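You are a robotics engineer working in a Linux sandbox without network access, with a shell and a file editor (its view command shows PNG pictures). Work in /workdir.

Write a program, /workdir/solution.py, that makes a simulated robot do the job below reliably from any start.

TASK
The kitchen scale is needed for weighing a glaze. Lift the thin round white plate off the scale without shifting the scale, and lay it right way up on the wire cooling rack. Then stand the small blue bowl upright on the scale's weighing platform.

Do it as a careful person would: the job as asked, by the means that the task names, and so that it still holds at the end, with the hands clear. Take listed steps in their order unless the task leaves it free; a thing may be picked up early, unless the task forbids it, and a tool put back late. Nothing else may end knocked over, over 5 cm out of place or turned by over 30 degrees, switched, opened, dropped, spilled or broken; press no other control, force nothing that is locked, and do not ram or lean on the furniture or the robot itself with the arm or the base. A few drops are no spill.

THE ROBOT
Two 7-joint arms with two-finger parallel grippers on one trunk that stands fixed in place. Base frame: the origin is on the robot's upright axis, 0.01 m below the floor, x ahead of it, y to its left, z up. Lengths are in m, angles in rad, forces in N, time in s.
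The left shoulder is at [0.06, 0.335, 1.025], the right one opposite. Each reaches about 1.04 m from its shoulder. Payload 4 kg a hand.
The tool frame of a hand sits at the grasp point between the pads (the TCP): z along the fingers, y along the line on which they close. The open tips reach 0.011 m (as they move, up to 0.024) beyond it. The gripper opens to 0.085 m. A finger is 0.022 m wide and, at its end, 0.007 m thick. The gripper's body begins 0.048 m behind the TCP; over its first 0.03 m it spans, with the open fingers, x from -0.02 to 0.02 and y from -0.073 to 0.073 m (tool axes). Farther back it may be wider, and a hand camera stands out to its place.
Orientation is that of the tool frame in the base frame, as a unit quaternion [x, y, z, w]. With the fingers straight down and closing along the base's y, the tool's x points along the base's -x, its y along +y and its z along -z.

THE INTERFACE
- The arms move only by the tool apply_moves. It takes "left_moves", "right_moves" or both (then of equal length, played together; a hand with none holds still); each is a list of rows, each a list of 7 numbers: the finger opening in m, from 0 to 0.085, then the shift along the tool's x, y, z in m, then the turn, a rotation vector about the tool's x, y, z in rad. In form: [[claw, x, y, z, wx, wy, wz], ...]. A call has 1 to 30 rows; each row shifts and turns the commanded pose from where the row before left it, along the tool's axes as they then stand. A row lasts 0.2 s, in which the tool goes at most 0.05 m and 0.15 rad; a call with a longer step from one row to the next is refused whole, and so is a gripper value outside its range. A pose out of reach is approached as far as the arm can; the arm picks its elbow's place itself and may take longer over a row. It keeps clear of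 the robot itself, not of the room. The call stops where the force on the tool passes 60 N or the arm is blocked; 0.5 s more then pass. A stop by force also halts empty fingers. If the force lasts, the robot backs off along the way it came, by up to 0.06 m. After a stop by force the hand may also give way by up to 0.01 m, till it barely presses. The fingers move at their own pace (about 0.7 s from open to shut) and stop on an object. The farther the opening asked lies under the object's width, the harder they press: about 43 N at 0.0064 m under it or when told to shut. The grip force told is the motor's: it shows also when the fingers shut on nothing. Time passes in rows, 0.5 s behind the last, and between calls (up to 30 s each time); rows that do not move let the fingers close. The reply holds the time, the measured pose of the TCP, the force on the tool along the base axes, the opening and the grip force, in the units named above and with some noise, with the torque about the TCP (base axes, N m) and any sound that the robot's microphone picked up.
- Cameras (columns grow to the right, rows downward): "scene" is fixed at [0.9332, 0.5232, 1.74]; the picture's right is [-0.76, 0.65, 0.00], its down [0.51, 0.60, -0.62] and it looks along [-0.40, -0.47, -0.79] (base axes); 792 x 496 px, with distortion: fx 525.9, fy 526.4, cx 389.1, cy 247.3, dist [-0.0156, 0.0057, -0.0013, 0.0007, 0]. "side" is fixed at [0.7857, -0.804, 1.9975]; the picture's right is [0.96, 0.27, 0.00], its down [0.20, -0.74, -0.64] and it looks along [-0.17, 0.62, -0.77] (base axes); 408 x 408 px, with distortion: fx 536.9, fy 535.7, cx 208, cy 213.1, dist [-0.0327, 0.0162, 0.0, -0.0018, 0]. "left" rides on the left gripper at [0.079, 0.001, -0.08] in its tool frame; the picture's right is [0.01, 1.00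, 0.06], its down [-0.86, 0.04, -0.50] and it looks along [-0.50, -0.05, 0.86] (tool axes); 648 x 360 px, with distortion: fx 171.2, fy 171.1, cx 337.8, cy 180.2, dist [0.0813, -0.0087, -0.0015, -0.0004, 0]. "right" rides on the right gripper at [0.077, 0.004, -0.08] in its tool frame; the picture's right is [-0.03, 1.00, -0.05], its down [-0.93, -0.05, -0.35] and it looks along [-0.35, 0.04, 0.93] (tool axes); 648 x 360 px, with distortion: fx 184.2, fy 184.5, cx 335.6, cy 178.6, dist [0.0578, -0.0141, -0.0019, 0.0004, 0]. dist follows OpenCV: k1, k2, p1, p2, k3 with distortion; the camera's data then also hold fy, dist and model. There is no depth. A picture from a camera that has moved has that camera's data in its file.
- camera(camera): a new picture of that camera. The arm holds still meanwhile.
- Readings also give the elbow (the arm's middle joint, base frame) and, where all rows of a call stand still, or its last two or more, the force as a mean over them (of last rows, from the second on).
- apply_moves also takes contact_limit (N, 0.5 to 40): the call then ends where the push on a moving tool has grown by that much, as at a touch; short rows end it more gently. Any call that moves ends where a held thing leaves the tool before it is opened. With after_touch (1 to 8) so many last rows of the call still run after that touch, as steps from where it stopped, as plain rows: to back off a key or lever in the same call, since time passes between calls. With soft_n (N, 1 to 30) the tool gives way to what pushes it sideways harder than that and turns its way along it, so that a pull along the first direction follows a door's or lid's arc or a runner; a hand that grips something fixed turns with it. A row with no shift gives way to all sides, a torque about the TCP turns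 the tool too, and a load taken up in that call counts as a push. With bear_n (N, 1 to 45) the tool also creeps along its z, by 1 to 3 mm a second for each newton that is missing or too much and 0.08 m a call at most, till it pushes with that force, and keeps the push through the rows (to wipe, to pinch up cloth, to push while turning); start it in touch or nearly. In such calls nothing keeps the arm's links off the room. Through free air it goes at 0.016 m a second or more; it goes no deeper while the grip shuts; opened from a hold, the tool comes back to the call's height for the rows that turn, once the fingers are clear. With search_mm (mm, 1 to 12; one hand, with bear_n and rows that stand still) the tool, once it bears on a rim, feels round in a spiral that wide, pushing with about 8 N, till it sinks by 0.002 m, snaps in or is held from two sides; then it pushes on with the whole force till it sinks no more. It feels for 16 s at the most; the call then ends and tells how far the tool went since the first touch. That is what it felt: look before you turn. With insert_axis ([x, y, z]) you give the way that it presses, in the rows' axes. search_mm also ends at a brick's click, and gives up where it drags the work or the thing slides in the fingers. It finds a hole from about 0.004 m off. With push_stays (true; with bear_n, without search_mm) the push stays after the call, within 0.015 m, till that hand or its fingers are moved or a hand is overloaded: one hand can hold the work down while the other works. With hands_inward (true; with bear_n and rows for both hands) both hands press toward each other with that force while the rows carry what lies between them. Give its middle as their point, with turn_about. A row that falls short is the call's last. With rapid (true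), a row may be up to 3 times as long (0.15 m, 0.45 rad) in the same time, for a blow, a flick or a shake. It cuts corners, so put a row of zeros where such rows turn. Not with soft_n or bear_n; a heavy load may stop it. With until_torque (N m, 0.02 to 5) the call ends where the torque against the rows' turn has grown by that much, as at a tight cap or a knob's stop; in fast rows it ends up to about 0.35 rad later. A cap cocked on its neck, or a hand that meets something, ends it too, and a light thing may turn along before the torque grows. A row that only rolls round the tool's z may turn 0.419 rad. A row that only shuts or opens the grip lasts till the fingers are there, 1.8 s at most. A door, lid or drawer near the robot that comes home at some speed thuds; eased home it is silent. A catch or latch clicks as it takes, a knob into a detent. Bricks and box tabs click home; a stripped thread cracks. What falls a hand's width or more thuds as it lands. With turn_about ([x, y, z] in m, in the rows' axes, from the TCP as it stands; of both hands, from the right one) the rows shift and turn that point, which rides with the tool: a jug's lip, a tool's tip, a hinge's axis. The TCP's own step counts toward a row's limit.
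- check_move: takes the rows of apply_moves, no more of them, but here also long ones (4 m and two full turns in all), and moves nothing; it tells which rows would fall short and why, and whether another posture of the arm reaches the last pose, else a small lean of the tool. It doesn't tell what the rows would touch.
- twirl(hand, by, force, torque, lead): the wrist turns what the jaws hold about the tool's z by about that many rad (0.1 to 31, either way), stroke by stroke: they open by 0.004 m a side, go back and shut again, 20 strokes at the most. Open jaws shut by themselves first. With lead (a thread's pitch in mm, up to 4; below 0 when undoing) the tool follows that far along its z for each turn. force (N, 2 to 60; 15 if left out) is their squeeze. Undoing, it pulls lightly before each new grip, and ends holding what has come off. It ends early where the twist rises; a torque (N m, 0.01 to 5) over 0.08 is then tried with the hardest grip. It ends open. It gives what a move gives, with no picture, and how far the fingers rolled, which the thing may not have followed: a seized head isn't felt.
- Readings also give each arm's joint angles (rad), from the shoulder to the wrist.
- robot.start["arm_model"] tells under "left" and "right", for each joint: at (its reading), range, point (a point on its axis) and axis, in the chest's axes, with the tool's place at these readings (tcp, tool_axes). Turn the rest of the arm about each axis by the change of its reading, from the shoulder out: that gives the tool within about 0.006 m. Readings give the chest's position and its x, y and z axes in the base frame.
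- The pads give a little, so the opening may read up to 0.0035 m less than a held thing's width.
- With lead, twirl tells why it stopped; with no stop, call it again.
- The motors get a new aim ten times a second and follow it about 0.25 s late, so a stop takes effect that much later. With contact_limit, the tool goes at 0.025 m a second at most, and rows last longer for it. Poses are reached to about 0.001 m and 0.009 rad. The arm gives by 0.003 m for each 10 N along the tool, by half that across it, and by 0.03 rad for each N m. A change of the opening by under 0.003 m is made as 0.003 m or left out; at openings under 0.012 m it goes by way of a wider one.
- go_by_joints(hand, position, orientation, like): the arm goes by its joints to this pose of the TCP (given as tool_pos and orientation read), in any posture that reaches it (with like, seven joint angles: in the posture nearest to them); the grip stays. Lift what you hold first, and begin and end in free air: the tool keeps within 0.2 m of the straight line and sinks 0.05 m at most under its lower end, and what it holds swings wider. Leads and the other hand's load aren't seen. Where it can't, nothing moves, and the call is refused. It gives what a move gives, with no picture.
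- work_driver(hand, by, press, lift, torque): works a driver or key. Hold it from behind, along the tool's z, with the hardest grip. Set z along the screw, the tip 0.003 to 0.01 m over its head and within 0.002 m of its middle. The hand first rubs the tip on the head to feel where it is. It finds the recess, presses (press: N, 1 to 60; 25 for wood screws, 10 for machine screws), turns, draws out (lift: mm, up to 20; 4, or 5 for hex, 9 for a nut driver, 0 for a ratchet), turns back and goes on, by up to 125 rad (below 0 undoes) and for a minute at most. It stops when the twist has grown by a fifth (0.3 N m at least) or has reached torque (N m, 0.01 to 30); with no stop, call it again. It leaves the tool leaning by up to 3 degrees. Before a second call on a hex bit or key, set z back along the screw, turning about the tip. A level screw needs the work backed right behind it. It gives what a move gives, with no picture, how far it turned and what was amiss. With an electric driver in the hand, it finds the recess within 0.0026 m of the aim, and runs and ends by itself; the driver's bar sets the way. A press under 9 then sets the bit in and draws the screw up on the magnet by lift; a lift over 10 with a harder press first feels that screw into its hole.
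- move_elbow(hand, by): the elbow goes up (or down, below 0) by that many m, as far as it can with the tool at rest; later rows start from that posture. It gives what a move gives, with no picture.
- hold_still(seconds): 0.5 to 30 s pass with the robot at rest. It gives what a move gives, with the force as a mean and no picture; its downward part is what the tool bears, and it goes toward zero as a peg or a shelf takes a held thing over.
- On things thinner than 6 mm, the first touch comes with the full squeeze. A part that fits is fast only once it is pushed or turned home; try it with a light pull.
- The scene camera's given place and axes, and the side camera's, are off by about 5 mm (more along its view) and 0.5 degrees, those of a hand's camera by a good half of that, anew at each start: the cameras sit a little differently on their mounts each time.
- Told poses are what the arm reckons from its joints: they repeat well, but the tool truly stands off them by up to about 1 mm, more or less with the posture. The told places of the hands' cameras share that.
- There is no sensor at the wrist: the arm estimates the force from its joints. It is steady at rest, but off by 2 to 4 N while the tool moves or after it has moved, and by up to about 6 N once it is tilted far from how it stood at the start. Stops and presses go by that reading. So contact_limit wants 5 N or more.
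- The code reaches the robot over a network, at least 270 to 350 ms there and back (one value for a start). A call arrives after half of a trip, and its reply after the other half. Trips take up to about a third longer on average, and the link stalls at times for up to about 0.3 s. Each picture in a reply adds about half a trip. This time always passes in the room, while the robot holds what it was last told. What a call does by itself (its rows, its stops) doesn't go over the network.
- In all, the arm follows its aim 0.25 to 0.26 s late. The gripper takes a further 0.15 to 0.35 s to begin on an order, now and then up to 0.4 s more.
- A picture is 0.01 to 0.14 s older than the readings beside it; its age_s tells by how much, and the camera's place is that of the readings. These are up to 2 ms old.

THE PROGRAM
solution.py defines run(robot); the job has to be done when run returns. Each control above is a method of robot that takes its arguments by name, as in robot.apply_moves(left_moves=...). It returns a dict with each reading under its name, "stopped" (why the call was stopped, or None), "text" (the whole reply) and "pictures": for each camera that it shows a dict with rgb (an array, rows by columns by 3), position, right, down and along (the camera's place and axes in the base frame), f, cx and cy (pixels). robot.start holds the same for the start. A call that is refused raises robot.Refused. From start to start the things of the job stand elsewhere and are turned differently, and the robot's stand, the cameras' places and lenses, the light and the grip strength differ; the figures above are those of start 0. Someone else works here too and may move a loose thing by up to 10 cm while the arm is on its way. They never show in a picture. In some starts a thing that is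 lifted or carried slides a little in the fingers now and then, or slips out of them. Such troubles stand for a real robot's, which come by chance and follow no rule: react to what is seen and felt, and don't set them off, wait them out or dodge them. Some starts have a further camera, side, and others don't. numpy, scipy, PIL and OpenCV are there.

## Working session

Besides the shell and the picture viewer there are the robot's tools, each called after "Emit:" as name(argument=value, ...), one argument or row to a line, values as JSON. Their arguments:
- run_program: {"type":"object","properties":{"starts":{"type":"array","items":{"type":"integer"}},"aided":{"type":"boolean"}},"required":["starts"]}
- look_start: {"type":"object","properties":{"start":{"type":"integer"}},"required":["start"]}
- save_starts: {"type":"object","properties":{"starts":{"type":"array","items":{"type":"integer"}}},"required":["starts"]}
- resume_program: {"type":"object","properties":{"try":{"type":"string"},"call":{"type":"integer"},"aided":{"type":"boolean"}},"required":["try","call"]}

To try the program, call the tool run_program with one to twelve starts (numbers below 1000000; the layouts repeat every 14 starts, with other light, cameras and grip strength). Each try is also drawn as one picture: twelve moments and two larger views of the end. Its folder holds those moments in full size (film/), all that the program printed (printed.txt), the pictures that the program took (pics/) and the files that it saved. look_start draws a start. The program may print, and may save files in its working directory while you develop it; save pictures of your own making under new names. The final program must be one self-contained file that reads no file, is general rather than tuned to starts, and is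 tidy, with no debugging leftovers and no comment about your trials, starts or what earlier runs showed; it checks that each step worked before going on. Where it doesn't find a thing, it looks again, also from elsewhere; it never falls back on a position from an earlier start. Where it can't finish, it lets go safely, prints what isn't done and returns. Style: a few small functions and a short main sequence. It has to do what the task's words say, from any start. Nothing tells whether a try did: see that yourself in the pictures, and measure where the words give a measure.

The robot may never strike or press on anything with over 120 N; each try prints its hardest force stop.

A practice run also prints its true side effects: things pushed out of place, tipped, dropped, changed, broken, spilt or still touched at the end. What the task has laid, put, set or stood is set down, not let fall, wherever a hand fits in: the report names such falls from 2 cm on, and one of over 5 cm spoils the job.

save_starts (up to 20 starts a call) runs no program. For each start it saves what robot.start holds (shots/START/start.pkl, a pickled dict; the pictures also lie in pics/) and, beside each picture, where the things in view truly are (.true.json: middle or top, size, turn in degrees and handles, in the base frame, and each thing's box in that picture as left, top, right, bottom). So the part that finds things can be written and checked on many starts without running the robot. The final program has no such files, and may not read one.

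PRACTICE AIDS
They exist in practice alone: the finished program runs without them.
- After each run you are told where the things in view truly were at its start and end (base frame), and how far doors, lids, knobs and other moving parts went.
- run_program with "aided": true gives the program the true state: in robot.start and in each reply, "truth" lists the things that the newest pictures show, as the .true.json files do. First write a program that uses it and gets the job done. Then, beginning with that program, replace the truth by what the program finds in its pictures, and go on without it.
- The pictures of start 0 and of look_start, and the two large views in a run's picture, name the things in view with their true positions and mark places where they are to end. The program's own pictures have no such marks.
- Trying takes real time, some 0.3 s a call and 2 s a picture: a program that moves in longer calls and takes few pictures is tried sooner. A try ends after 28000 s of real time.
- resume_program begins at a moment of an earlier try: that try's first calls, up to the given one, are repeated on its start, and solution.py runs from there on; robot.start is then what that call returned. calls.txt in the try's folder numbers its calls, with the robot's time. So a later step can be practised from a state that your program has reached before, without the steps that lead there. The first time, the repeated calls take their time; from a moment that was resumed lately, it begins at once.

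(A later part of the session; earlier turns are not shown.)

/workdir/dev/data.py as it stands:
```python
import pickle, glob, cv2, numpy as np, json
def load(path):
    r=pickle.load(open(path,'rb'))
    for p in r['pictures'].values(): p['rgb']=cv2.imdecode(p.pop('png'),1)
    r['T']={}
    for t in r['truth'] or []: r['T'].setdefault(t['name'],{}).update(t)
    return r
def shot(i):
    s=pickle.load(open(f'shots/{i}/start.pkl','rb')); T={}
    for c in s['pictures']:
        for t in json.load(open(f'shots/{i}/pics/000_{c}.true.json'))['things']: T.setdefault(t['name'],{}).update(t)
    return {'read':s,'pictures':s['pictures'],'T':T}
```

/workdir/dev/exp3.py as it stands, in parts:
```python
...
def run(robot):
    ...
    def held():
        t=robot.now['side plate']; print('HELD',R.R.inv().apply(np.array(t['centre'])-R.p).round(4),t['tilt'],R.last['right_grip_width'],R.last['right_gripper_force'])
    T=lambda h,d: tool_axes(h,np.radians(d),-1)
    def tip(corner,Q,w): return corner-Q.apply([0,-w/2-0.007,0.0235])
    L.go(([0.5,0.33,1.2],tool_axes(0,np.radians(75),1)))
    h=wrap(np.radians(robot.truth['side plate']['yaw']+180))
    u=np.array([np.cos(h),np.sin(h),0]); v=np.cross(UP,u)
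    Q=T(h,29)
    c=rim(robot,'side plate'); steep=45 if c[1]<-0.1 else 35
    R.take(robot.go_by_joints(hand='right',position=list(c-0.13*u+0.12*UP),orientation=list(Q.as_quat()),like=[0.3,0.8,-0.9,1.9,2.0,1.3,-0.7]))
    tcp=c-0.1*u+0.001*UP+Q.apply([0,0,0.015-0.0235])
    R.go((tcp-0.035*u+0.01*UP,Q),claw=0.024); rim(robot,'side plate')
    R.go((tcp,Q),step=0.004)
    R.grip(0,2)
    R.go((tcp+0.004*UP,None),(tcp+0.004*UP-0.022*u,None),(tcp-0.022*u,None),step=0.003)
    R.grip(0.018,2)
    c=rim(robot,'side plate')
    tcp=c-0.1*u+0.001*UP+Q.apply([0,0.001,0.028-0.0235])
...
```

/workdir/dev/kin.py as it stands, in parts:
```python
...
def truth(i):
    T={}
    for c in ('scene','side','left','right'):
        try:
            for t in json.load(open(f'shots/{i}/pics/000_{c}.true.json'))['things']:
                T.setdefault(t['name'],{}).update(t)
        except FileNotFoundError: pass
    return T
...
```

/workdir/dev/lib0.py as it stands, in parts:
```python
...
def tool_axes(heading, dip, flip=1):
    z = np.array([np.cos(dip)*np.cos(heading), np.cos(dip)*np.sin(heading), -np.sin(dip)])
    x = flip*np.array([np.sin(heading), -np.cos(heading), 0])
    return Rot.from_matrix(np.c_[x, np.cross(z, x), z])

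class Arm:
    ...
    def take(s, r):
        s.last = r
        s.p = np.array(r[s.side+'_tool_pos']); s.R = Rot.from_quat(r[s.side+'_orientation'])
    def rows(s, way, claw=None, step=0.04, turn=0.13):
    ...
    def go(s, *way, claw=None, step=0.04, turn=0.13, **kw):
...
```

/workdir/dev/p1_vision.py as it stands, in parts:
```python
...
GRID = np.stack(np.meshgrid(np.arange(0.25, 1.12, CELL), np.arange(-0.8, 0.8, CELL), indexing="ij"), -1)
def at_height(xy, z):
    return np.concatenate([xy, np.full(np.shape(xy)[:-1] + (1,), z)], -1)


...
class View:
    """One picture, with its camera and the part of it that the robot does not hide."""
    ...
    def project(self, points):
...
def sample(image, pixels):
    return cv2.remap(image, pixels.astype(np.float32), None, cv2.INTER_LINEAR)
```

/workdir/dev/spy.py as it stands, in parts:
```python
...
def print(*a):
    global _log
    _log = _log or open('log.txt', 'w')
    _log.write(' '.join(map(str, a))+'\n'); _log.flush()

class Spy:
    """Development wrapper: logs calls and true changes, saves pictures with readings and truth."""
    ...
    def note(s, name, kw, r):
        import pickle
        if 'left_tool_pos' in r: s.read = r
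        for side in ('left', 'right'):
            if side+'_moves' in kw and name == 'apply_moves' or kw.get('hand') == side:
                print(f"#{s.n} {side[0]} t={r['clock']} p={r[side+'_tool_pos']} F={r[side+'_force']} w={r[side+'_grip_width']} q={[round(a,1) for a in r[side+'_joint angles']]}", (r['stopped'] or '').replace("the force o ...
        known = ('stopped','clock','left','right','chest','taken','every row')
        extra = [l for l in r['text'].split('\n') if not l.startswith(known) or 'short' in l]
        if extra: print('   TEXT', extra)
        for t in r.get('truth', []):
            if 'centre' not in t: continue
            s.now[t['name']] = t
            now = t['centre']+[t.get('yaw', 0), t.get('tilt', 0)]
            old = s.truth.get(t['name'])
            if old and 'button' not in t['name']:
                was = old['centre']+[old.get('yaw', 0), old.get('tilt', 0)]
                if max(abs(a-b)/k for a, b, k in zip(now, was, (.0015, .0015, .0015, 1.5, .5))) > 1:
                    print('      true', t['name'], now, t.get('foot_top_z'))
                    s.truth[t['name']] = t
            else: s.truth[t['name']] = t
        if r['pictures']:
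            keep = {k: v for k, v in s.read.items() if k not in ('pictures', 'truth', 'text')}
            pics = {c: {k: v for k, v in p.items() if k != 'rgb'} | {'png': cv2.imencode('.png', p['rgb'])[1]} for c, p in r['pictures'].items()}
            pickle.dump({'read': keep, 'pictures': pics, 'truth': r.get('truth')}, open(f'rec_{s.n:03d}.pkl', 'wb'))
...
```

View /workdir/dbg/a.png

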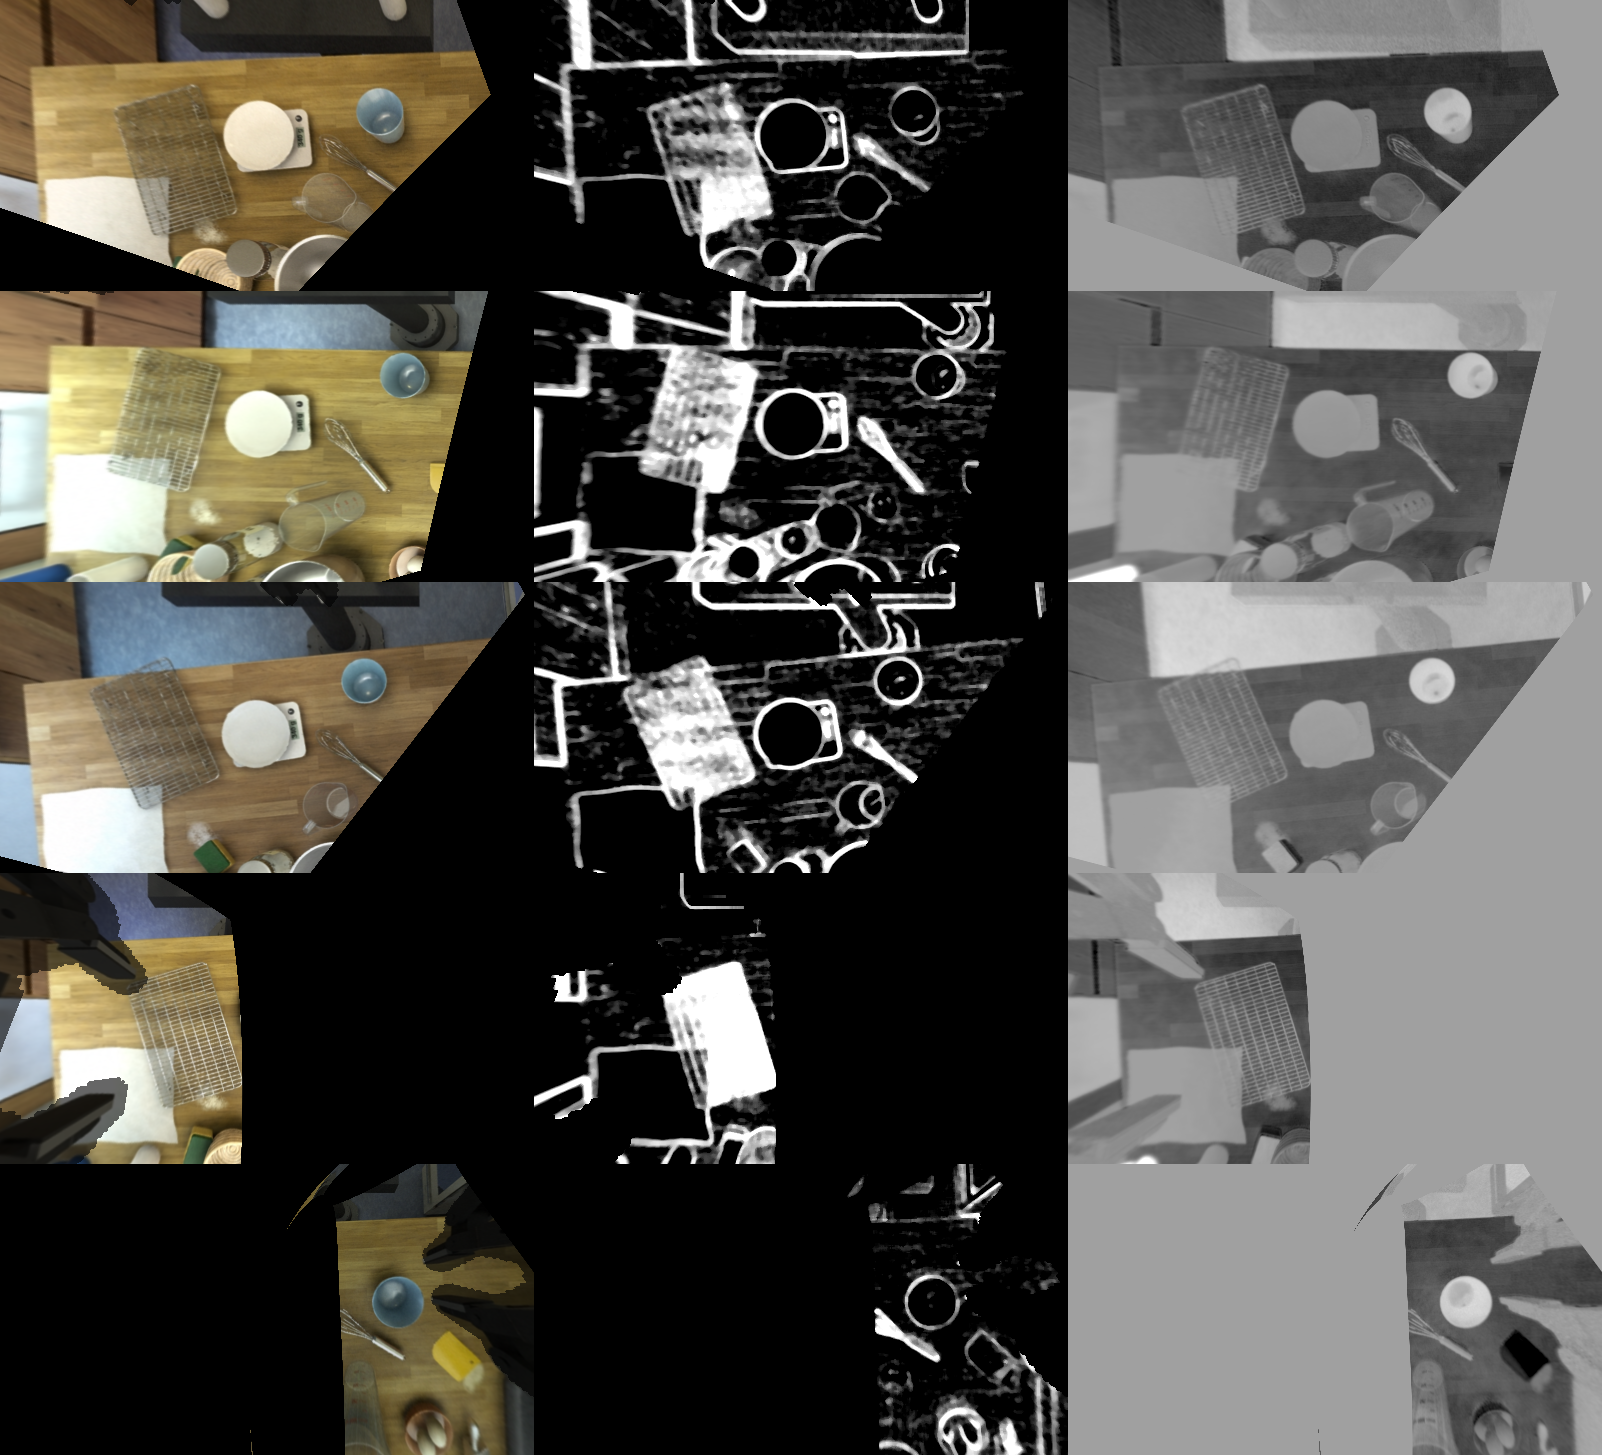

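```bash
cd /workdir; cat > dev/t2.py <<'EOF'
import sys; sys.path.insert(0,'dev')
from p1_vision import *; from data import *
recs=[shot(i) for i in range(20)]+[load(f) for f in sorted(glob.glob('runs/00[45]*/rec_*.pkl'))]
S={}
mid=GRID[::3,::3]; mid=mid[(mid[...,0]>0.5)&(mid[...,0]<0.95)&(abs(mid[...,1])<0.6)][None]
crops=[]
for r in recs:
    for cam,p in r['pictures'].items():
        v=View(cam,p,r['read']); px=v.project(at_height(mid,0.9)); ok=sample(v.free,px)>0.99
        m=sample(v.soft,px)[ok]; wc=np.percentile(m[:,2]-m[:,0],30); wb=np.percentile(m[:,2],40)
        S.setdefault('wood',[]).append([wc,wb,0,0])
        T=r['T']
        for n,rad in (('side plate',0.08),('small bowl',0.05),('kitchen scale',0.07)):
            if n not in T: continue
            c=np.array(T[n]['centre']); c[2]+=T[n]['size'][2]/2
            if n=='kitchen scale' and any(k in T and np.linalg.norm(np.array(T[k]['centre'])-c)<0.1 for k in ('side plate','small bowl')): continue
            g=np.stack(np.meshgrid(*[np.linspace(-rad,rad,15)]*2),-1); g=g[np.linalg.norm(g,axis=-1)<rad][None]
            px=v.project(at_height(g,0)+c); ok=sample(v.free,px)>0.99
            if ok.mean()<0.5: continue
            m=sample(v.soft,px)[ok]; ch=np.median(m[:,2]-m[:,0])
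            S.setdefault(n,[]).append([ch,ch-wc,np.median(m[:,2])-wb,np.median(m[:,1]-m[:,0])])
            if n=='kitchen scale':
                g=np.stack(np.meshgrid(*[np.linspace(-.15,.15,120)]*2,indexing='ij'),-1); crops.append(sample(p['rgb'],v.project(at_height(g,0)+c))[...,::-1])
for n,a in S.items(): print(n,len(a)); print(np.percentile(a,[0,2,50,98,100],axis=0).T.round(2))
crops=crops[:72]; cv2.imwrite('dbg/a.png',np.vstack([np.hstack(crops[i:i+12]) for i in range(0,len(crops)-11,12)]))
EOF
python3 dev/t2.py
```

```text
wood 502
[[-1.16 -0.93 -0.49 -0.17 -0.07]
 [ 3.71  4.05  4.59  5.04  5.16]
 [ 0.    0.    0.    0.    0.  ]
 [ 0.    0.    0.    0.    0.  ]]
side plate 364
[[-0.26 -0.21 -0.04  0.08  0.11]
 [ 0.05  0.14  0.47  0.86  0.99]
 [ 0.06  0.33  0.82  1.34  1.48]
 [-0.15 -0.12  0.    0.09  0.14]]
small bowl 327
[[ 0.05  0.08  0.28  0.46  0.53]
 [ 0.62  0.64  0.8   1.2   1.25]
 [-0.27 -0.17  0.28  0.79  0.9 ]
 [ 0.02  0.05  0.22  0.32  0.4 ]]
kitchen scale 98
[[-0.26 -0.26 -0.07  0.02  0.02]
 [ 0.3   0.31  0.48  0.89  0.9 ]
 [ 0.45  0.5   0.84  1.37  1.39]
 [-0.14 -0.14 -0.01  0.09  0.13]]
```

View /workdir/dbg/a.png

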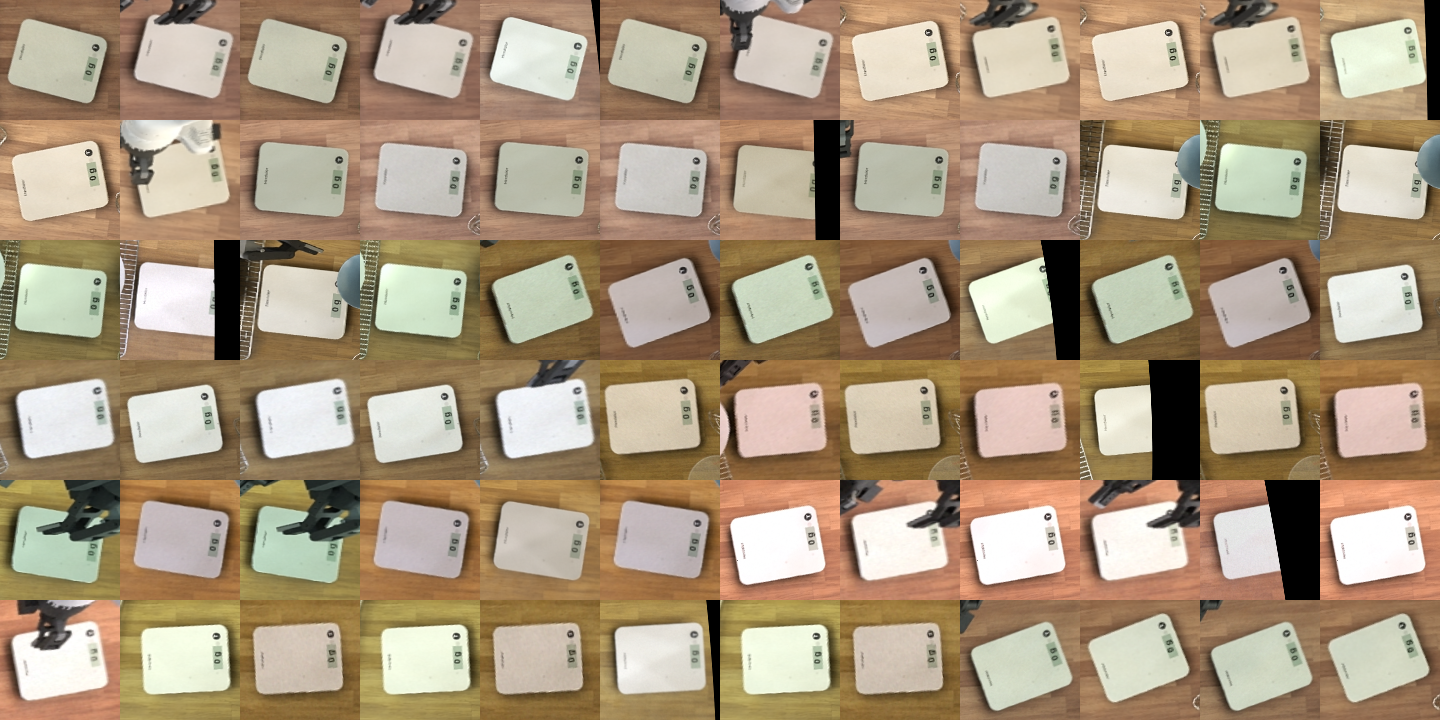

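```bash
cd /workdir; cat > dev/p1_vision.py <<'EOF'
"""Move the white plate from the kitchen scale to the cooling rack, then stand the blue bowl on the scale.

The right hand handles the plate and the left hand the bowl; both pinch the rim.
Things are found by fitting their top outlines to the pictures of all cameras.
"""
from dataclasses import dataclass, replace
from itertools import product

import cv2
import numpy as np
from scipy.fft import irfft2, rfft2
from scipy.optimize import least_squares
from scipy.spatial.transform import Rotation as Rot

UP = np.array([0.0, 0.0, 1.0])
SIDES = {"left": 1, "right": -1}

# The top-down map on which things are searched for, and the part of it within reach.
CELL = 0.003
GRID = np.stack(np.meshgrid(0.22 + CELL * np.arange(320), CELL * np.arange(-270, 270), indexing="ij"), -1)
IN_REACH = (abs(GRID[..., 0] - 0.66) < 0.32) & (abs(GRID[..., 1]) < 0.68)


class Trouble(Exception):
    """A step of the job could not be done."""


def at_height(xy, z):
    return np.concatenate([xy, np.full(np.shape(xy)[:-1] + (1,), z)], -1)


def ahead(heading):
    return np.array([np.cos(heading), np.sin(heading), 0.0])


def ramp(value, low, high):
    return np.clip((value - low) / (high - low), 0, 1)


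def sample(image, pixels):
    return cv2.remap(image, pixels.astype(np.float32), None, cv2.INTER_LINEAR)


# ---------------------------------------------------------------- things

@dataclass(frozen=True)
class Kind:
    """The look and nominal size of a thing whose top outline is a rounded rectangle or a circle."""
    name: str
    look: str
    half: tuple
    radius: float
    height: float
    min_score: float

    @property
    def is_round(self):
        return self.radius == max(self.half)

    def distance(self, xy):
        """Signed distance from the outline, negative inside."""
        over = abs(xy) - np.subtract(self.half, self.radius)
        return np.linalg.norm(np.maximum(over, 0), axis=-1) + np.minimum(over.max(-1), 0) - self.radius

    def outline(self):
        angles = np.linspace(0, 2 * np.pi, 120, endpoint=False)
        rays = np.c_[np.cos(angles), np.sin(angles)]
        points = rays * min(self.half)
        for _ in range(8):
            points -= rays * self.distance(points)[:, None]
        return at_height(points, 0.0)


PLATE = Kind("plate", "pale", (0.1, 0.1), 0.1, 0.02, 0.3)
BOWL = Kind("bowl", "blue", (0.064, 0.064), 0.064, 0.073, 0.3)
SCALE = Kind("scale", "pale", (0.085, 0.11), 0.016, 0.018, 0.3)
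RACK = Kind("rack", "wiry", (0.2, 0.13), 0.02, 0.018, 0.3)


@dataclass
class Thing:
    """A thing as seen: the centre of its top outline, its turn, relative size and lean."""
    kind: Kind
    centre: np.ndarray
    yaw: float = 0.0
    size: float = 1.0
    lean: tuple = (0.0, 0.0)
    score: float = 0.0

    @property
    def tilt(self):
        return Rot.from_rotvec([*self.lean, 0])

    @property
    def radius(self):
        return self.kind.radius * self.size

    @property
    def foot(self):
        return self.place(-self.kind.height * UP)

    def place(self, local):
        return self.centre + (self.tilt * Rot.from_rotvec(self.yaw * UP)).apply(np.multiply(local, self.size))

    def distance(self, points):
        """Signed level distance of points from the outline."""
        c, s = np.cos(self.yaw), np.sin(self.yaw)
        return self.size * self.kind.distance((points[..., :2] - self.centre[:2]) @ [[c, -s], [s, c]] / self.size)


# ---------------------------------------------------------------- seeing

def robot_spheres(readings):
    """Centres and radii of spheres that cover both arms and hands."""
    for side, sign in SIDES.items():
        tcp, turn = np.array(readings[side + "_tool_pos"]), Rot.from_quat(readings[side + "_orientation"])
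        pad, elbow = readings[side + "_grip_width"] / 2, readings[side + "_elbow"]
        wrist, palm = tcp + turn.apply([[0, 0, -0.31], [0, 0, -0.09]])
        links = [([0.06, 0.335 * sign, 1.025], elbow, 0.06), (elbow, wrist, 0.055), (wrist, palm, 0.046)]
        for mirror in ([1, 1, 1], [1, -1, 1]):
            finger = np.array([[0, 0.055, -0.075], [0, pad + 0.015, -0.035], [0, pad + 0.004, 0.012]])
            knuckle, joint, tip = tcp + turn.apply(finger * mirror)
            links += [(knuckle, joint, 0.02), (palm, joint, 0.022), (joint, tip, 0.014)]
        for start, end, radius in links:
            for centre in np.linspace(start, end, 10):
                yield centre, radius


class View:
    """One picture with its camera, the part that the robot does not hide, and what each pixel looks like."""

    def __init__(self, name, picture, readings):
        self.name, self.position = name, np.array(picture["position"])
        self.axes = np.array([picture["right"], picture["down"], picture["along"]])
        self.focal = np.array([picture["f"], picture.get("fy", picture["f"])])
        self.middle = np.array([picture["cx"], picture["cy"]])
        self.dist = np.array(picture.get("dist", np.zeros(5)), float)
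        self.mount_error = 0.002 if name in SIDES else 0.008
        self.rgb = cv2.GaussianBlur(np.asarray(picture["rgb"], np.float32), (0, 0), 0.6) + 12
        self.free = self.unhidden(readings)
        red, green, blue = np.log(self.rgb).transpose(2, 0, 1)
        self.tones = np.dstack([(green + blue) / 2, 2 * (blue - red)])
        self.looks = self.classify(blue, blue - red)

    def project(self, points):
        local = (points - self.position) @ self.axes.T
        depth = np.maximum(local[..., 2], 0.45 * np.hypot(local[..., 0], local[..., 1]) + 1e-9)
        x, y = local[..., 0] / depth, local[..., 1] / depth
        k1, k2, p1, p2, k3 = self.dist
        r2 = x * x + y * y
        gain = 1 + r2 * (k1 + r2 * (k2 + r2 * k3))
        bent = [x * gain + 2 * p1 * x * y + p2 * (r2 + 2 * x * x), y * gain + 2 * p2 * x * y + p1 * (r2 + 2 * y * y)]
        return np.stack(bent, -1) * self.focal + self.middle + 1e4 * (depth > local[..., 2])[..., None]

    def unhidden(self, readings):
        rows, cols = self.rgb.shape[:2]
        pixels = np.stack(np.meshgrid(np.arange(2.0, cols, 4), np.arange(2.0, rows, 4)), -1)
        flat = cv2.undistortPoints(((pixels - self.middle) / self.focal).reshape(-1, 1, 2), np.eye(3), self.dist)
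        rays = at_height(flat.reshape(pixels.shape), 1.0) @ self.axes
        rays /= np.linalg.norm(rays, axis=-1, keepdims=True)
        free = np.ones(rays.shape[:2], np.float32)
        for centre, radius in robot_spheres(readings):
            way = centre - self.position
            free[rays @ way > np.sqrt(max(way @ way - radius ** 2, 0))] = 0
        return cv2.resize(free, (cols, rows))

    def free_of(self, covers):
        """The part of the picture that neither the robot nor these things hide."""
        free = self.free.copy()
        for thing in covers:
            rim = thing.kind.outline()
            pixels = self.project(thing.place(np.vstack([1.06 * rim, 0.6 * rim - thing.kind.height * UP])))
            if pixels.max() < 5e3:
                cv2.fillConvexPoly(free, cv2.convexHull(pixels.astype(np.int32)), 0)
        return free

    def classify(self, brightness, blueness):
        """How pale, blue and wiry each pixel is, from 0 to 1, against the wooden counter."""
        fine = np.linalg.norm(self.tones - cv2.GaussianBlur(self.tones, (0, 0), 1.5), axis=-1)
        fine = np.log(cv2.GaussianBlur(fine, (0, 0), 1.2) + 0.004)
        pixels = self.project(at_height(GRID[95:240:3, 70:470:3], NOMINAL_COUNTER))
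        values = np.dstack([brightness, blueness, fine])
        counter = sample(values, pixels)[sample(self.free, pixels) > 0.99]
        wood = np.percentile(counter if len(counter) > 100 else values.reshape(-1, 3), 25, axis=0)
        return {"pale": ramp(brightness - wood[0], 0.2, 0.45) * ramp(blueness - wood[1], 0.08, 0.22),
                "blue": ramp(blueness, -0.05, 0.15) * ramp(blueness - wood[1], 0.4, 0.6),
                "wiry": ramp(fine - wood[2], 0.5, 1.1)}

    def maps(self, look, height, free):
        """Top-down maps at a height: what is seen, what has this look, and two for the direction of edges."""
        pixels = self.project(at_height(GRID, height))
        seen = cv2.erode(np.float32(sample(free, pixels) > 0.99), np.ones((3, 3)))
        tones = sample(self.tones, pixels)
        gx, gy = cv2.Sobel(tones, -1, 0, 1) / 8, cv2.Sobel(tones, -1, 1, 0) / 8
        xx, yy, xy = (cv2.GaussianBlur(a[..., 0] + a[..., 1], (0, 0), 0.7) for a in (gx * gx, gy * gy, gx * gy))
        total = xx + yy + 0.03 ** 2
        return seen * np.stack([seen, sample(np.float32(self.looks[look]), pixels), (xx - yy) / total, 2 * xy / total])


NOMINAL_COUNTER = 0.9


def templates(kind, yaw, size):
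    """Spectra of an outline's inside, its surroundings, the line itself, and the line's direction."""
    xy = (np.indices((171, 171)).transpose(1, 2, 0) - 85) * CELL
    distance = Thing(kind, np.zeros(3), yaw, size).distance(xy)
    nx, ny = np.gradient(distance, CELL)
    inside, around = distance < 0, (distance > 0) & (distance < 0.03)
    line = np.exp(-0.5 * (distance / 0.002) ** 2)
    inside, around, line = (a / a.sum() for a in (inside * (1 + 3 * (distance > -0.03)), around, line))
    stack = np.zeros((5,) + GRID.shape[:2], np.float32)
    stack[:, :171, :171] = inside, around, line, line * (nx * nx - ny * ny), line * 2 * nx * ny
    return rfft2(np.roll(stack, -85, (1, 2)))


def evidence(kind, maps, template):
    """For each place on the map: how well the outline matches there in one view, and how much of it is seen."""
    (seen, look, edge_a, edge_b), (inside, around, line, line_a, line_b) = maps, template

    def mean_look(region):
        return irfft2(look * region) / np.maximum(irfft2(seen * region), 0.1)

    share = np.maximum(irfft2(seen * line), 0)
    if kind is RACK:
        return (mean_look(inside) - mean_look(around)) * share, share
    return irfft2(edge_a * line_a + edge_b * line_b) * (0.2 + 0.8 * mean_look(inside)), share


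def search(views, kind, heights, sizes, yaws, covers):
    """The pose on the map at which all views together support the outline best."""
    best = Thing(kind, np.zeros(3))
    for height in heights:
        maps = [rfft2(view.maps(kind.look, height, view.free_of(covers))) for view in views]
        for size, yaw in product(sizes, yaws):
            template, total, weight = templates(kind, yaw, size), 0, 0.3
            for view, spectra in zip(views, maps):
                match, share = evidence(kind, spectra, template)
                slack = 1 if kind is RACK else 2 * round(view.mount_error / CELL) + 1
                total += 0.7 * cv2.dilate(match, np.ones((slack, slack))) + 0.3 * match
                weight += share
            score = IN_REACH * total / weight
            cell = np.unravel_index(score.argmax(), score.shape)
            if score[cell] > best.score:
                best = Thing(kind, at_height(GRID[cell], height), yaw, size, score=float(score[cell]))
    return best


def edge_points(view, free, outline, reach):
    """The picture's edges near an outline that may be off by reach pixels: indices, places and normals."""
    pixels = view.project(outline)
    normals = (np.roll(pixels, 1, 0) - np.roll(pixels, -1, 0))[:, ::-1] * [1, -1]
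    normals /= np.linalg.norm(normals, axis=1, keepdims=True) + 1e-9
    steps = np.arange(-64, 65) / 4
    lines = pixels[:, None] + steps[:, None] * normals[:, None]
    colours = cv2.GaussianBlur(sample(view.rgb, lines), (9, 1), 2)
    strength = np.linalg.norm(np.gradient(colours, 0.25, axis=1) / (colours.mean(1, keepdims=True) + 1), axis=-1)
    clear = cv2.erode(sample(free, lines), np.ones((1, 13))) > 0.99
    shifts = np.array(list(product(range(-reach, reach + 1), repeat=2)))
    offsets = shifts @ normals.T
    each = np.arange(len(pixels))
    votes = (clear * strength / (strength + 0.08))[each, np.rint(offsets * 4).astype(int) + 64].sum(1)
    nearness = np.exp(-0.5 * ((steps - offsets[votes.argmax()][:, None]) / 1.5) ** 2)
    peaks = strength * nearness * clear * (strength >= cv2.dilate(strength, np.ones((1, 5))))
    good = peaks.max(1) > 0.03
    return each[good], lines[each, peaks.argmax(1)][good], normals[good]


def refine(views, thing, covers=(), may_lean=False):
    """Fit the outline to the edges in all views, letting each camera sit a little off its told place."""
    cameras = {view.name: view.mount_error for view in views}
    spread = np.r_[[0.05] * 3, 1e-3 if thing.kind.is_round else 0.2, 0.03, [0.15 if may_lean else 1e-3] * 2,
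                   np.repeat(list(cameras.values()), 3)]
    prior = np.r_[thing.centre, thing.yaw, 1, thing.lean, np.zeros(3 * len(cameras))]
    shape, frees = thing.kind.outline(), [view.free_of(covers) for view in views]

    def unpack(x):
        x = prior + x * spread
        fitted = replace(thing, centre=x[:3], yaw=x[3], size=x[4], lean=tuple(x[5:7]))
        mounts, outline = dict(zip(cameras, x[7:].reshape(-1, 3))), fitted.place(shape)
        return fitted, [outline + mounts[view.name] @ view.axes for view in views]

    def misfit(x, edges):
        gaps = np.concatenate([((view.project(outline[index]) - places) * normals).sum(1)
                               for view, outline, (index, places, normals) in zip(views, unpack(x)[1], edges)])
        return np.r_[0.7 * np.sign(gaps) * np.sqrt(np.log1p((gaps / 0.8) ** 2)), x]

    x = np.zeros(len(prior))
    x[4] = (thing.size - 1) / spread[4]
    for reach in (8, 5, 2, 0):
        edges = [edge_points(view, free, outline, reach) for view, free, outline in zip(views, frees, unpack(x)[1])]
        x = least_squares(misfit, x, args=(edges,), method="lm", ftol=1e-4).x
    return unpack(x)[0]
EOF
cat > dev/t3.py <<'EOF'
import sys,time; sys.path.insert(0,'dev')
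from p1_vision import *; from data import *
np.set_printoptions(precision=1,suppress=True,linewidth=200)
def V(rs): return [View(c,p,r['read']) for r in rs for c,p in r['pictures'].items()]
def err(t,T):
    c=np.array(T['centre']); c[2]=T['foot_top_z'][1]
    return f"{(t.centre-c)*1000} s{t.size:.3f} "+('' if t.kind.is_round else f"y{(np.degrees(t.yaw)-T['yaw']+90)%180-90:.0f} ")+f"({t.score:.2f})"
for i in range(2,14):
    L=lambda n: load(f'runs/005_start{i}/rec_{n:03d}.pkl'); T=shot(i)['T']
    t0=time.time(); vs=V([L(0)])
    p=search(vs,PLATE,np.arange(0.89,0.99,0.012),(0.96,1,1.04),[0],[]); p=refine(vs,p); t1=time.time()
    vs2=V([L(4),L(6)]); p2=refine(vs2+[v for v in vs if v.name not in SIDES],p)
    vs3=[v for v in vs if v.name not in SIDES]+V([L(2),L(4)]); t2=time.time()
    s=search(vs3,SCALE,[p2.foot[2]],[1],np.radians(np.arange(0,180,5)),[p2]); s=refine(vs3,s,[p2]); t3=time.time()
    k=search(vs3,RACK,[p2.foot[2]],[1],np.radians(np.arange(0,180,5)),[p2,s])
    print(i,err(p,T['side plate']),'|',err(p2,T['side plate']),'|',err(s,L(21)['T']['kitchen scale']),'|',err(k,L(2)['T']['cooling rack']),f'{t1-t0:.1f} {t3-t2:.1f}')
EOF
python3 dev/t3.py
```

```text
2 [-0.4 -3.1 -4. ] s1.000 (0.70) | [ 4.8 -0.6  0.5] s0.999 (0.70) | [-1.1 -5.3  4.8] s1.005 y-0 (0.60) | [-6.   4.  -0.5] s1.000 y-2 (0.50) 1.5 0.9
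3 [ 2.6  1.7 -0.7] s0.995 (0.74) | [ 4.1  3.5 -2.3] s1.000 (0.74) | [ 4.6  4.3 -6.8] s1.000 y0 (0.56) | [ 5.  11.  -2.3] s1.000 y1 (0.54) 1.4 0.8
4 [-0.9 -2.8 -1.9] s0.998 (0.66) | [ 0.9 -2.3  4.3] s0.998 (0.66) | [ 5.1 -1.9 -7.2] s1.007 y0 (0.56) | [-2.   3.   3.3] s1.000 y2 (0.64) 1.4 0.8
5 [-0.6 -1.1 -2.2] s0.996 (0.77) | [ 2.   2.4 -2.3] s0.992 (0.77) | [  5.2  -1.5 -15. ] s0.997 y-0 (0.56) | [-7.   9.  -3.1] s1.000 y0 (0.46) 1.4 0.9
6 [ 1.1 -2.9  1. ] s0.996 (0.72) | [5.2 2.4 2.8] s1.001 (0.72) | [ 3.5  3.4 -0.4] s1.001 y0 (0.53) | [-4.   3.   1.8] s1.000 y2 (0.60) 1.3 0.8
7 [-0.   0.3  3.1] s0.999 (0.78) | [-1.9  3.4 -0.7] s1.000 (0.78) | [  0.7  -1.  -12.1] s1.002 y-0 (0.69) | [-9.   5.  -1.7] s1.000 y1 (0.56) 1.3 0.8
8 [-2.3  0.5  2.6] s0.995 (0.79) | [-0.6 -1.6  1.4] s0.994 (0.79) | [ 0.9 -1.4 -4.4] s1.003 y-0 (0.63) | [-4.   7.   0.5] s1.000 y3 (0.57) 1.4 0.8
9 [-2.4 -0.6  3.9] s0.994 (0.74) | [-0.2 -2.9  3.1] s0.997 (0.74) | [ 0.1 -9.4 -4.9] s1.004 y-1 (0.58) | [-5.  -3.   3.2] s1.000 y-3 (0.48) 1.3 0.8
10 [-3.8 -0.8  6.1] s0.995 (0.74) | [0.1 0.6 2.5] s1.004 (0.74) | [  6.8  -3.8 -12.1] s1.015 y-0 (0.57) | [1.  4.  2.4] s1.000 y-2 (0.59) 1.4 0.8
11 [ 0.6 -1.8  0.5] s0.994 (0.73) | [2.  1.7 3. ] s0.998 (0.73) | [ 1.3 -4.2 -4.3] s1.007 y-0 (0.58) | [2.  6.  3.1] s1.000 y2 (0.53) 1.3 0.8
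12 [ 4.8 -0.2 -5.2] s0.998 (0.74) | [ 8.1  8.7 -4.7] s1.001 (0.74) | [0.7 4.4 3.7] s0.997 y-1 (0.58) | [-4.   7.  -5.7] s1.000 y2 (0.50) 1.4 0.8
13 [-3.5 -0.5  2.3] s0.995 (0.65) | [ 0.8 -0.5  3.8] s0.999 (0.65) | [ 1.1  0.1 -1.3] s1.002 y-0 (0.56) | [4.  4.  2.8] s1.000 y1 (0.58) 1.4 0.8
```

```bash
cd /workdir; python3 - <<'EOF'
s=open('dev/p1_vision.py').read()
s=s.replace('''class View:
    """One picture with''','''class Mount:
    """How far a camera sits off its told place and axes (shift and turn), and how unsure that is."""

    def __init__(self, on_hand):
        self.offset = np.zeros(6)
        self.spread = np.array([0.005, 0.005, 0.009, 0.009, 0.009, 0.009]) * (0.55 if on_hand else 1)


class View:
    """One picture with''')
s=s.replace('''    def __init__(self, name, picture, readings):
        self.name, self.position = name, np.array(picture["position"])''','''    def __init__(self, picture, mount, readings):
        self.mount, self.position = mount, np.array(picture["position"])''')
s=s.replace('''        self.mount_error = 0.002 if name in SIDES else 0.008
''','')
s=s.replace('''    def project(self, points):
        local = (points - self.position) @ self.axes.T
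''','''    def project(self, points, offset=None):
        offset = self.mount.offset if offset is None else offset
        local = (points - self.position) @ self.axes.T
        local = local + offset[:3] + local @ np.cross(offset[3:], np.eye(3))
''')
s=s.replace("2 * round(view.mount_error / CELL) + 1","3 + 2 * int(view.mount.spread[0] / 0.0024)")
s=s.replace('''def edge_points(view, free, outline, reach):''','''def edge_points(view, free, pixels, reach):''').replace('''    pixels = view.project(outline)
    normals''','''    normals''')
s=s[:s.index('def refine(')]+'''def refine(views, thing, covers=(), may_lean=False, calibrate=False):
    """Fit the outline and the cameras' mounts to the edges in all views; its score is the share that fits."""
    mounts = list(dict.fromkeys(view.mount for view in views))
    prior = np.r_[thing.centre, thing.yaw, 1, thing.lean, np.ravel([mount.offset for mount in mounts])]
    spread = np.r_[[0.05] * 3, 1e-3 if thing.kind.is_round else 0.2, 0.03, [0.15 if may_lean else 1e-3] * 2,
                   np.ravel([mount.spread for mount in mounts])]
    shape, frees = thing.kind.outline(), [view.free_of(covers) for view in views]

    def unpack(x):
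        x = prior + x * spread
        fitted = replace(thing, centre=x[:3], yaw=x[3], size=x[4], lean=tuple(x[5:7]))
        return fitted, dict(zip(mounts, x[7:].reshape(-1, 6)))

    def outlines(x):
        fitted, offsets = unpack(x)
        points = fitted.place(shape)
        return [view.project(points, offsets[view.mount]) for view in views]

    def gaps(x):
        return np.concatenate([((pixels[index] - places) * normals).sum(1)
                               for pixels, (index, places, normals) in zip(outlines(x), edges)])

    def misfit(x):
        gap = gaps(x)
        return np.r_[0.7 * np.sign(gap) * np.sqrt(np.log1p((gap / 0.8) ** 2)), x]

    x = np.zeros(len(prior))
    x[4] = (thing.size - 1) / spread[4]
    for reach in (8, 6, 4, 2, 0):
        edges = [edge_points(view, free, pixels, reach) for view, free, pixels in zip(views, frees, outlines(x))]
        x = least_squares(misfit, x, method="lm", ftol=1e-3).x
    fitted, offsets = unpack(x)
    seen = sum((sample(free, pixels[None]) > 0.99).sum() for free, pixels in zip(frees, outlines(x)))
    if calibrate:
        for mount in mounts:
            mount.offset, mount.spread = offsets[mount], np.array([0.001, 0.001, 0.0015, 0.002, 0.002, 0.002])
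    return replace(fitted, score=(abs(gaps(x)) < 1).sum() / max(seen, 80))
'''
open('dev/p1_vision.py','w').write(s)
EOF
cat > dev/exp4.py <<'EOF'

UP=np.array([0,0,1.])
def wrap(a): return (a+np.pi)%(2*np.pi)-np.pi
def run(robot):
    robot=Spy(robot)
    L, R = Arm(robot,'left'), Arm(robot,'right')
    def top(n): t=robot.now[n]; c=np.array(t['centre']); c[2]+=t['size'][2]/2; return c
    def vp(sign,target,dist,dip=65,lean=0,roll=0):
        Q=Rot.from_rotvec([-sign*np.radians(lean),0,0])*tool_axes(0,np.radians(dip),sign)*Rot.from_rotvec([0,0,sign*np.radians(roll)])
        return target-Q.apply(np.array([0.078,0,-0.08])+dist*np.array([-0.17,0,0.985])),Q
    def fly(A,pose):
        try: A.take(robot.go_by_joints(hand=A.side,position=list(pose[0]),orientation=list(pose[1].as_quat()),like=[0.1,0.7,-0.9,1.7,1.5,1.3,0.0]))
        except robot.Refused as e: print('REFUSED',e); A.go(pose)
    def snap(*cs):
        for c in cs:
            if c in robot.start['pictures']: robot.camera(camera=c)
    b=top('small bowl'); c=top('side plate')
    fly(L,vp(1,b,0.24,dip=50)); snap('left')
    L.go(vp(1,b,0.26,dip=80,roll=-100)); snap('left')
    L.go(vp(1,b,0.26,dip=80,roll=40)); snap('left')
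    h=np.arctan2(b[1]-0.335,b[0]-0.06); u=np.array([np.cos(h),np.sin(h),0])
    L.go((b-0.075*u+0.06*UP,tool_axes(h,np.radians(75))),claw=0.04); snap('left')
    L.go((L.p+0.12*UP,None),vp(1,c,0.55,lean=45),claw=0.085); snap('left')
    fly(R,vp(-1,c,0.29,dip=75,lean=15,roll=50)); snap('right')
    R.go(vp(-1,c,0.29,dip=75,lean=15,roll=-110)); snap('right')
    h=wrap(np.radians(robot.truth['side plate']['yaw']+180)); u=np.array([np.cos(h),np.sin(h),0])
    Q=tool_axes(h,np.radians(26),-1)
    fly(R,(c-0.12*u+0.13*UP,Q)); snap('right')
    R.go((c-0.135*u+0.035*UP,Q),claw=0.022); snap('right','left','scene','side')
EOF
cat dev/lib0.py dev/spy.py dev/exp4.py > solution.py
```

```text
(no output)
```

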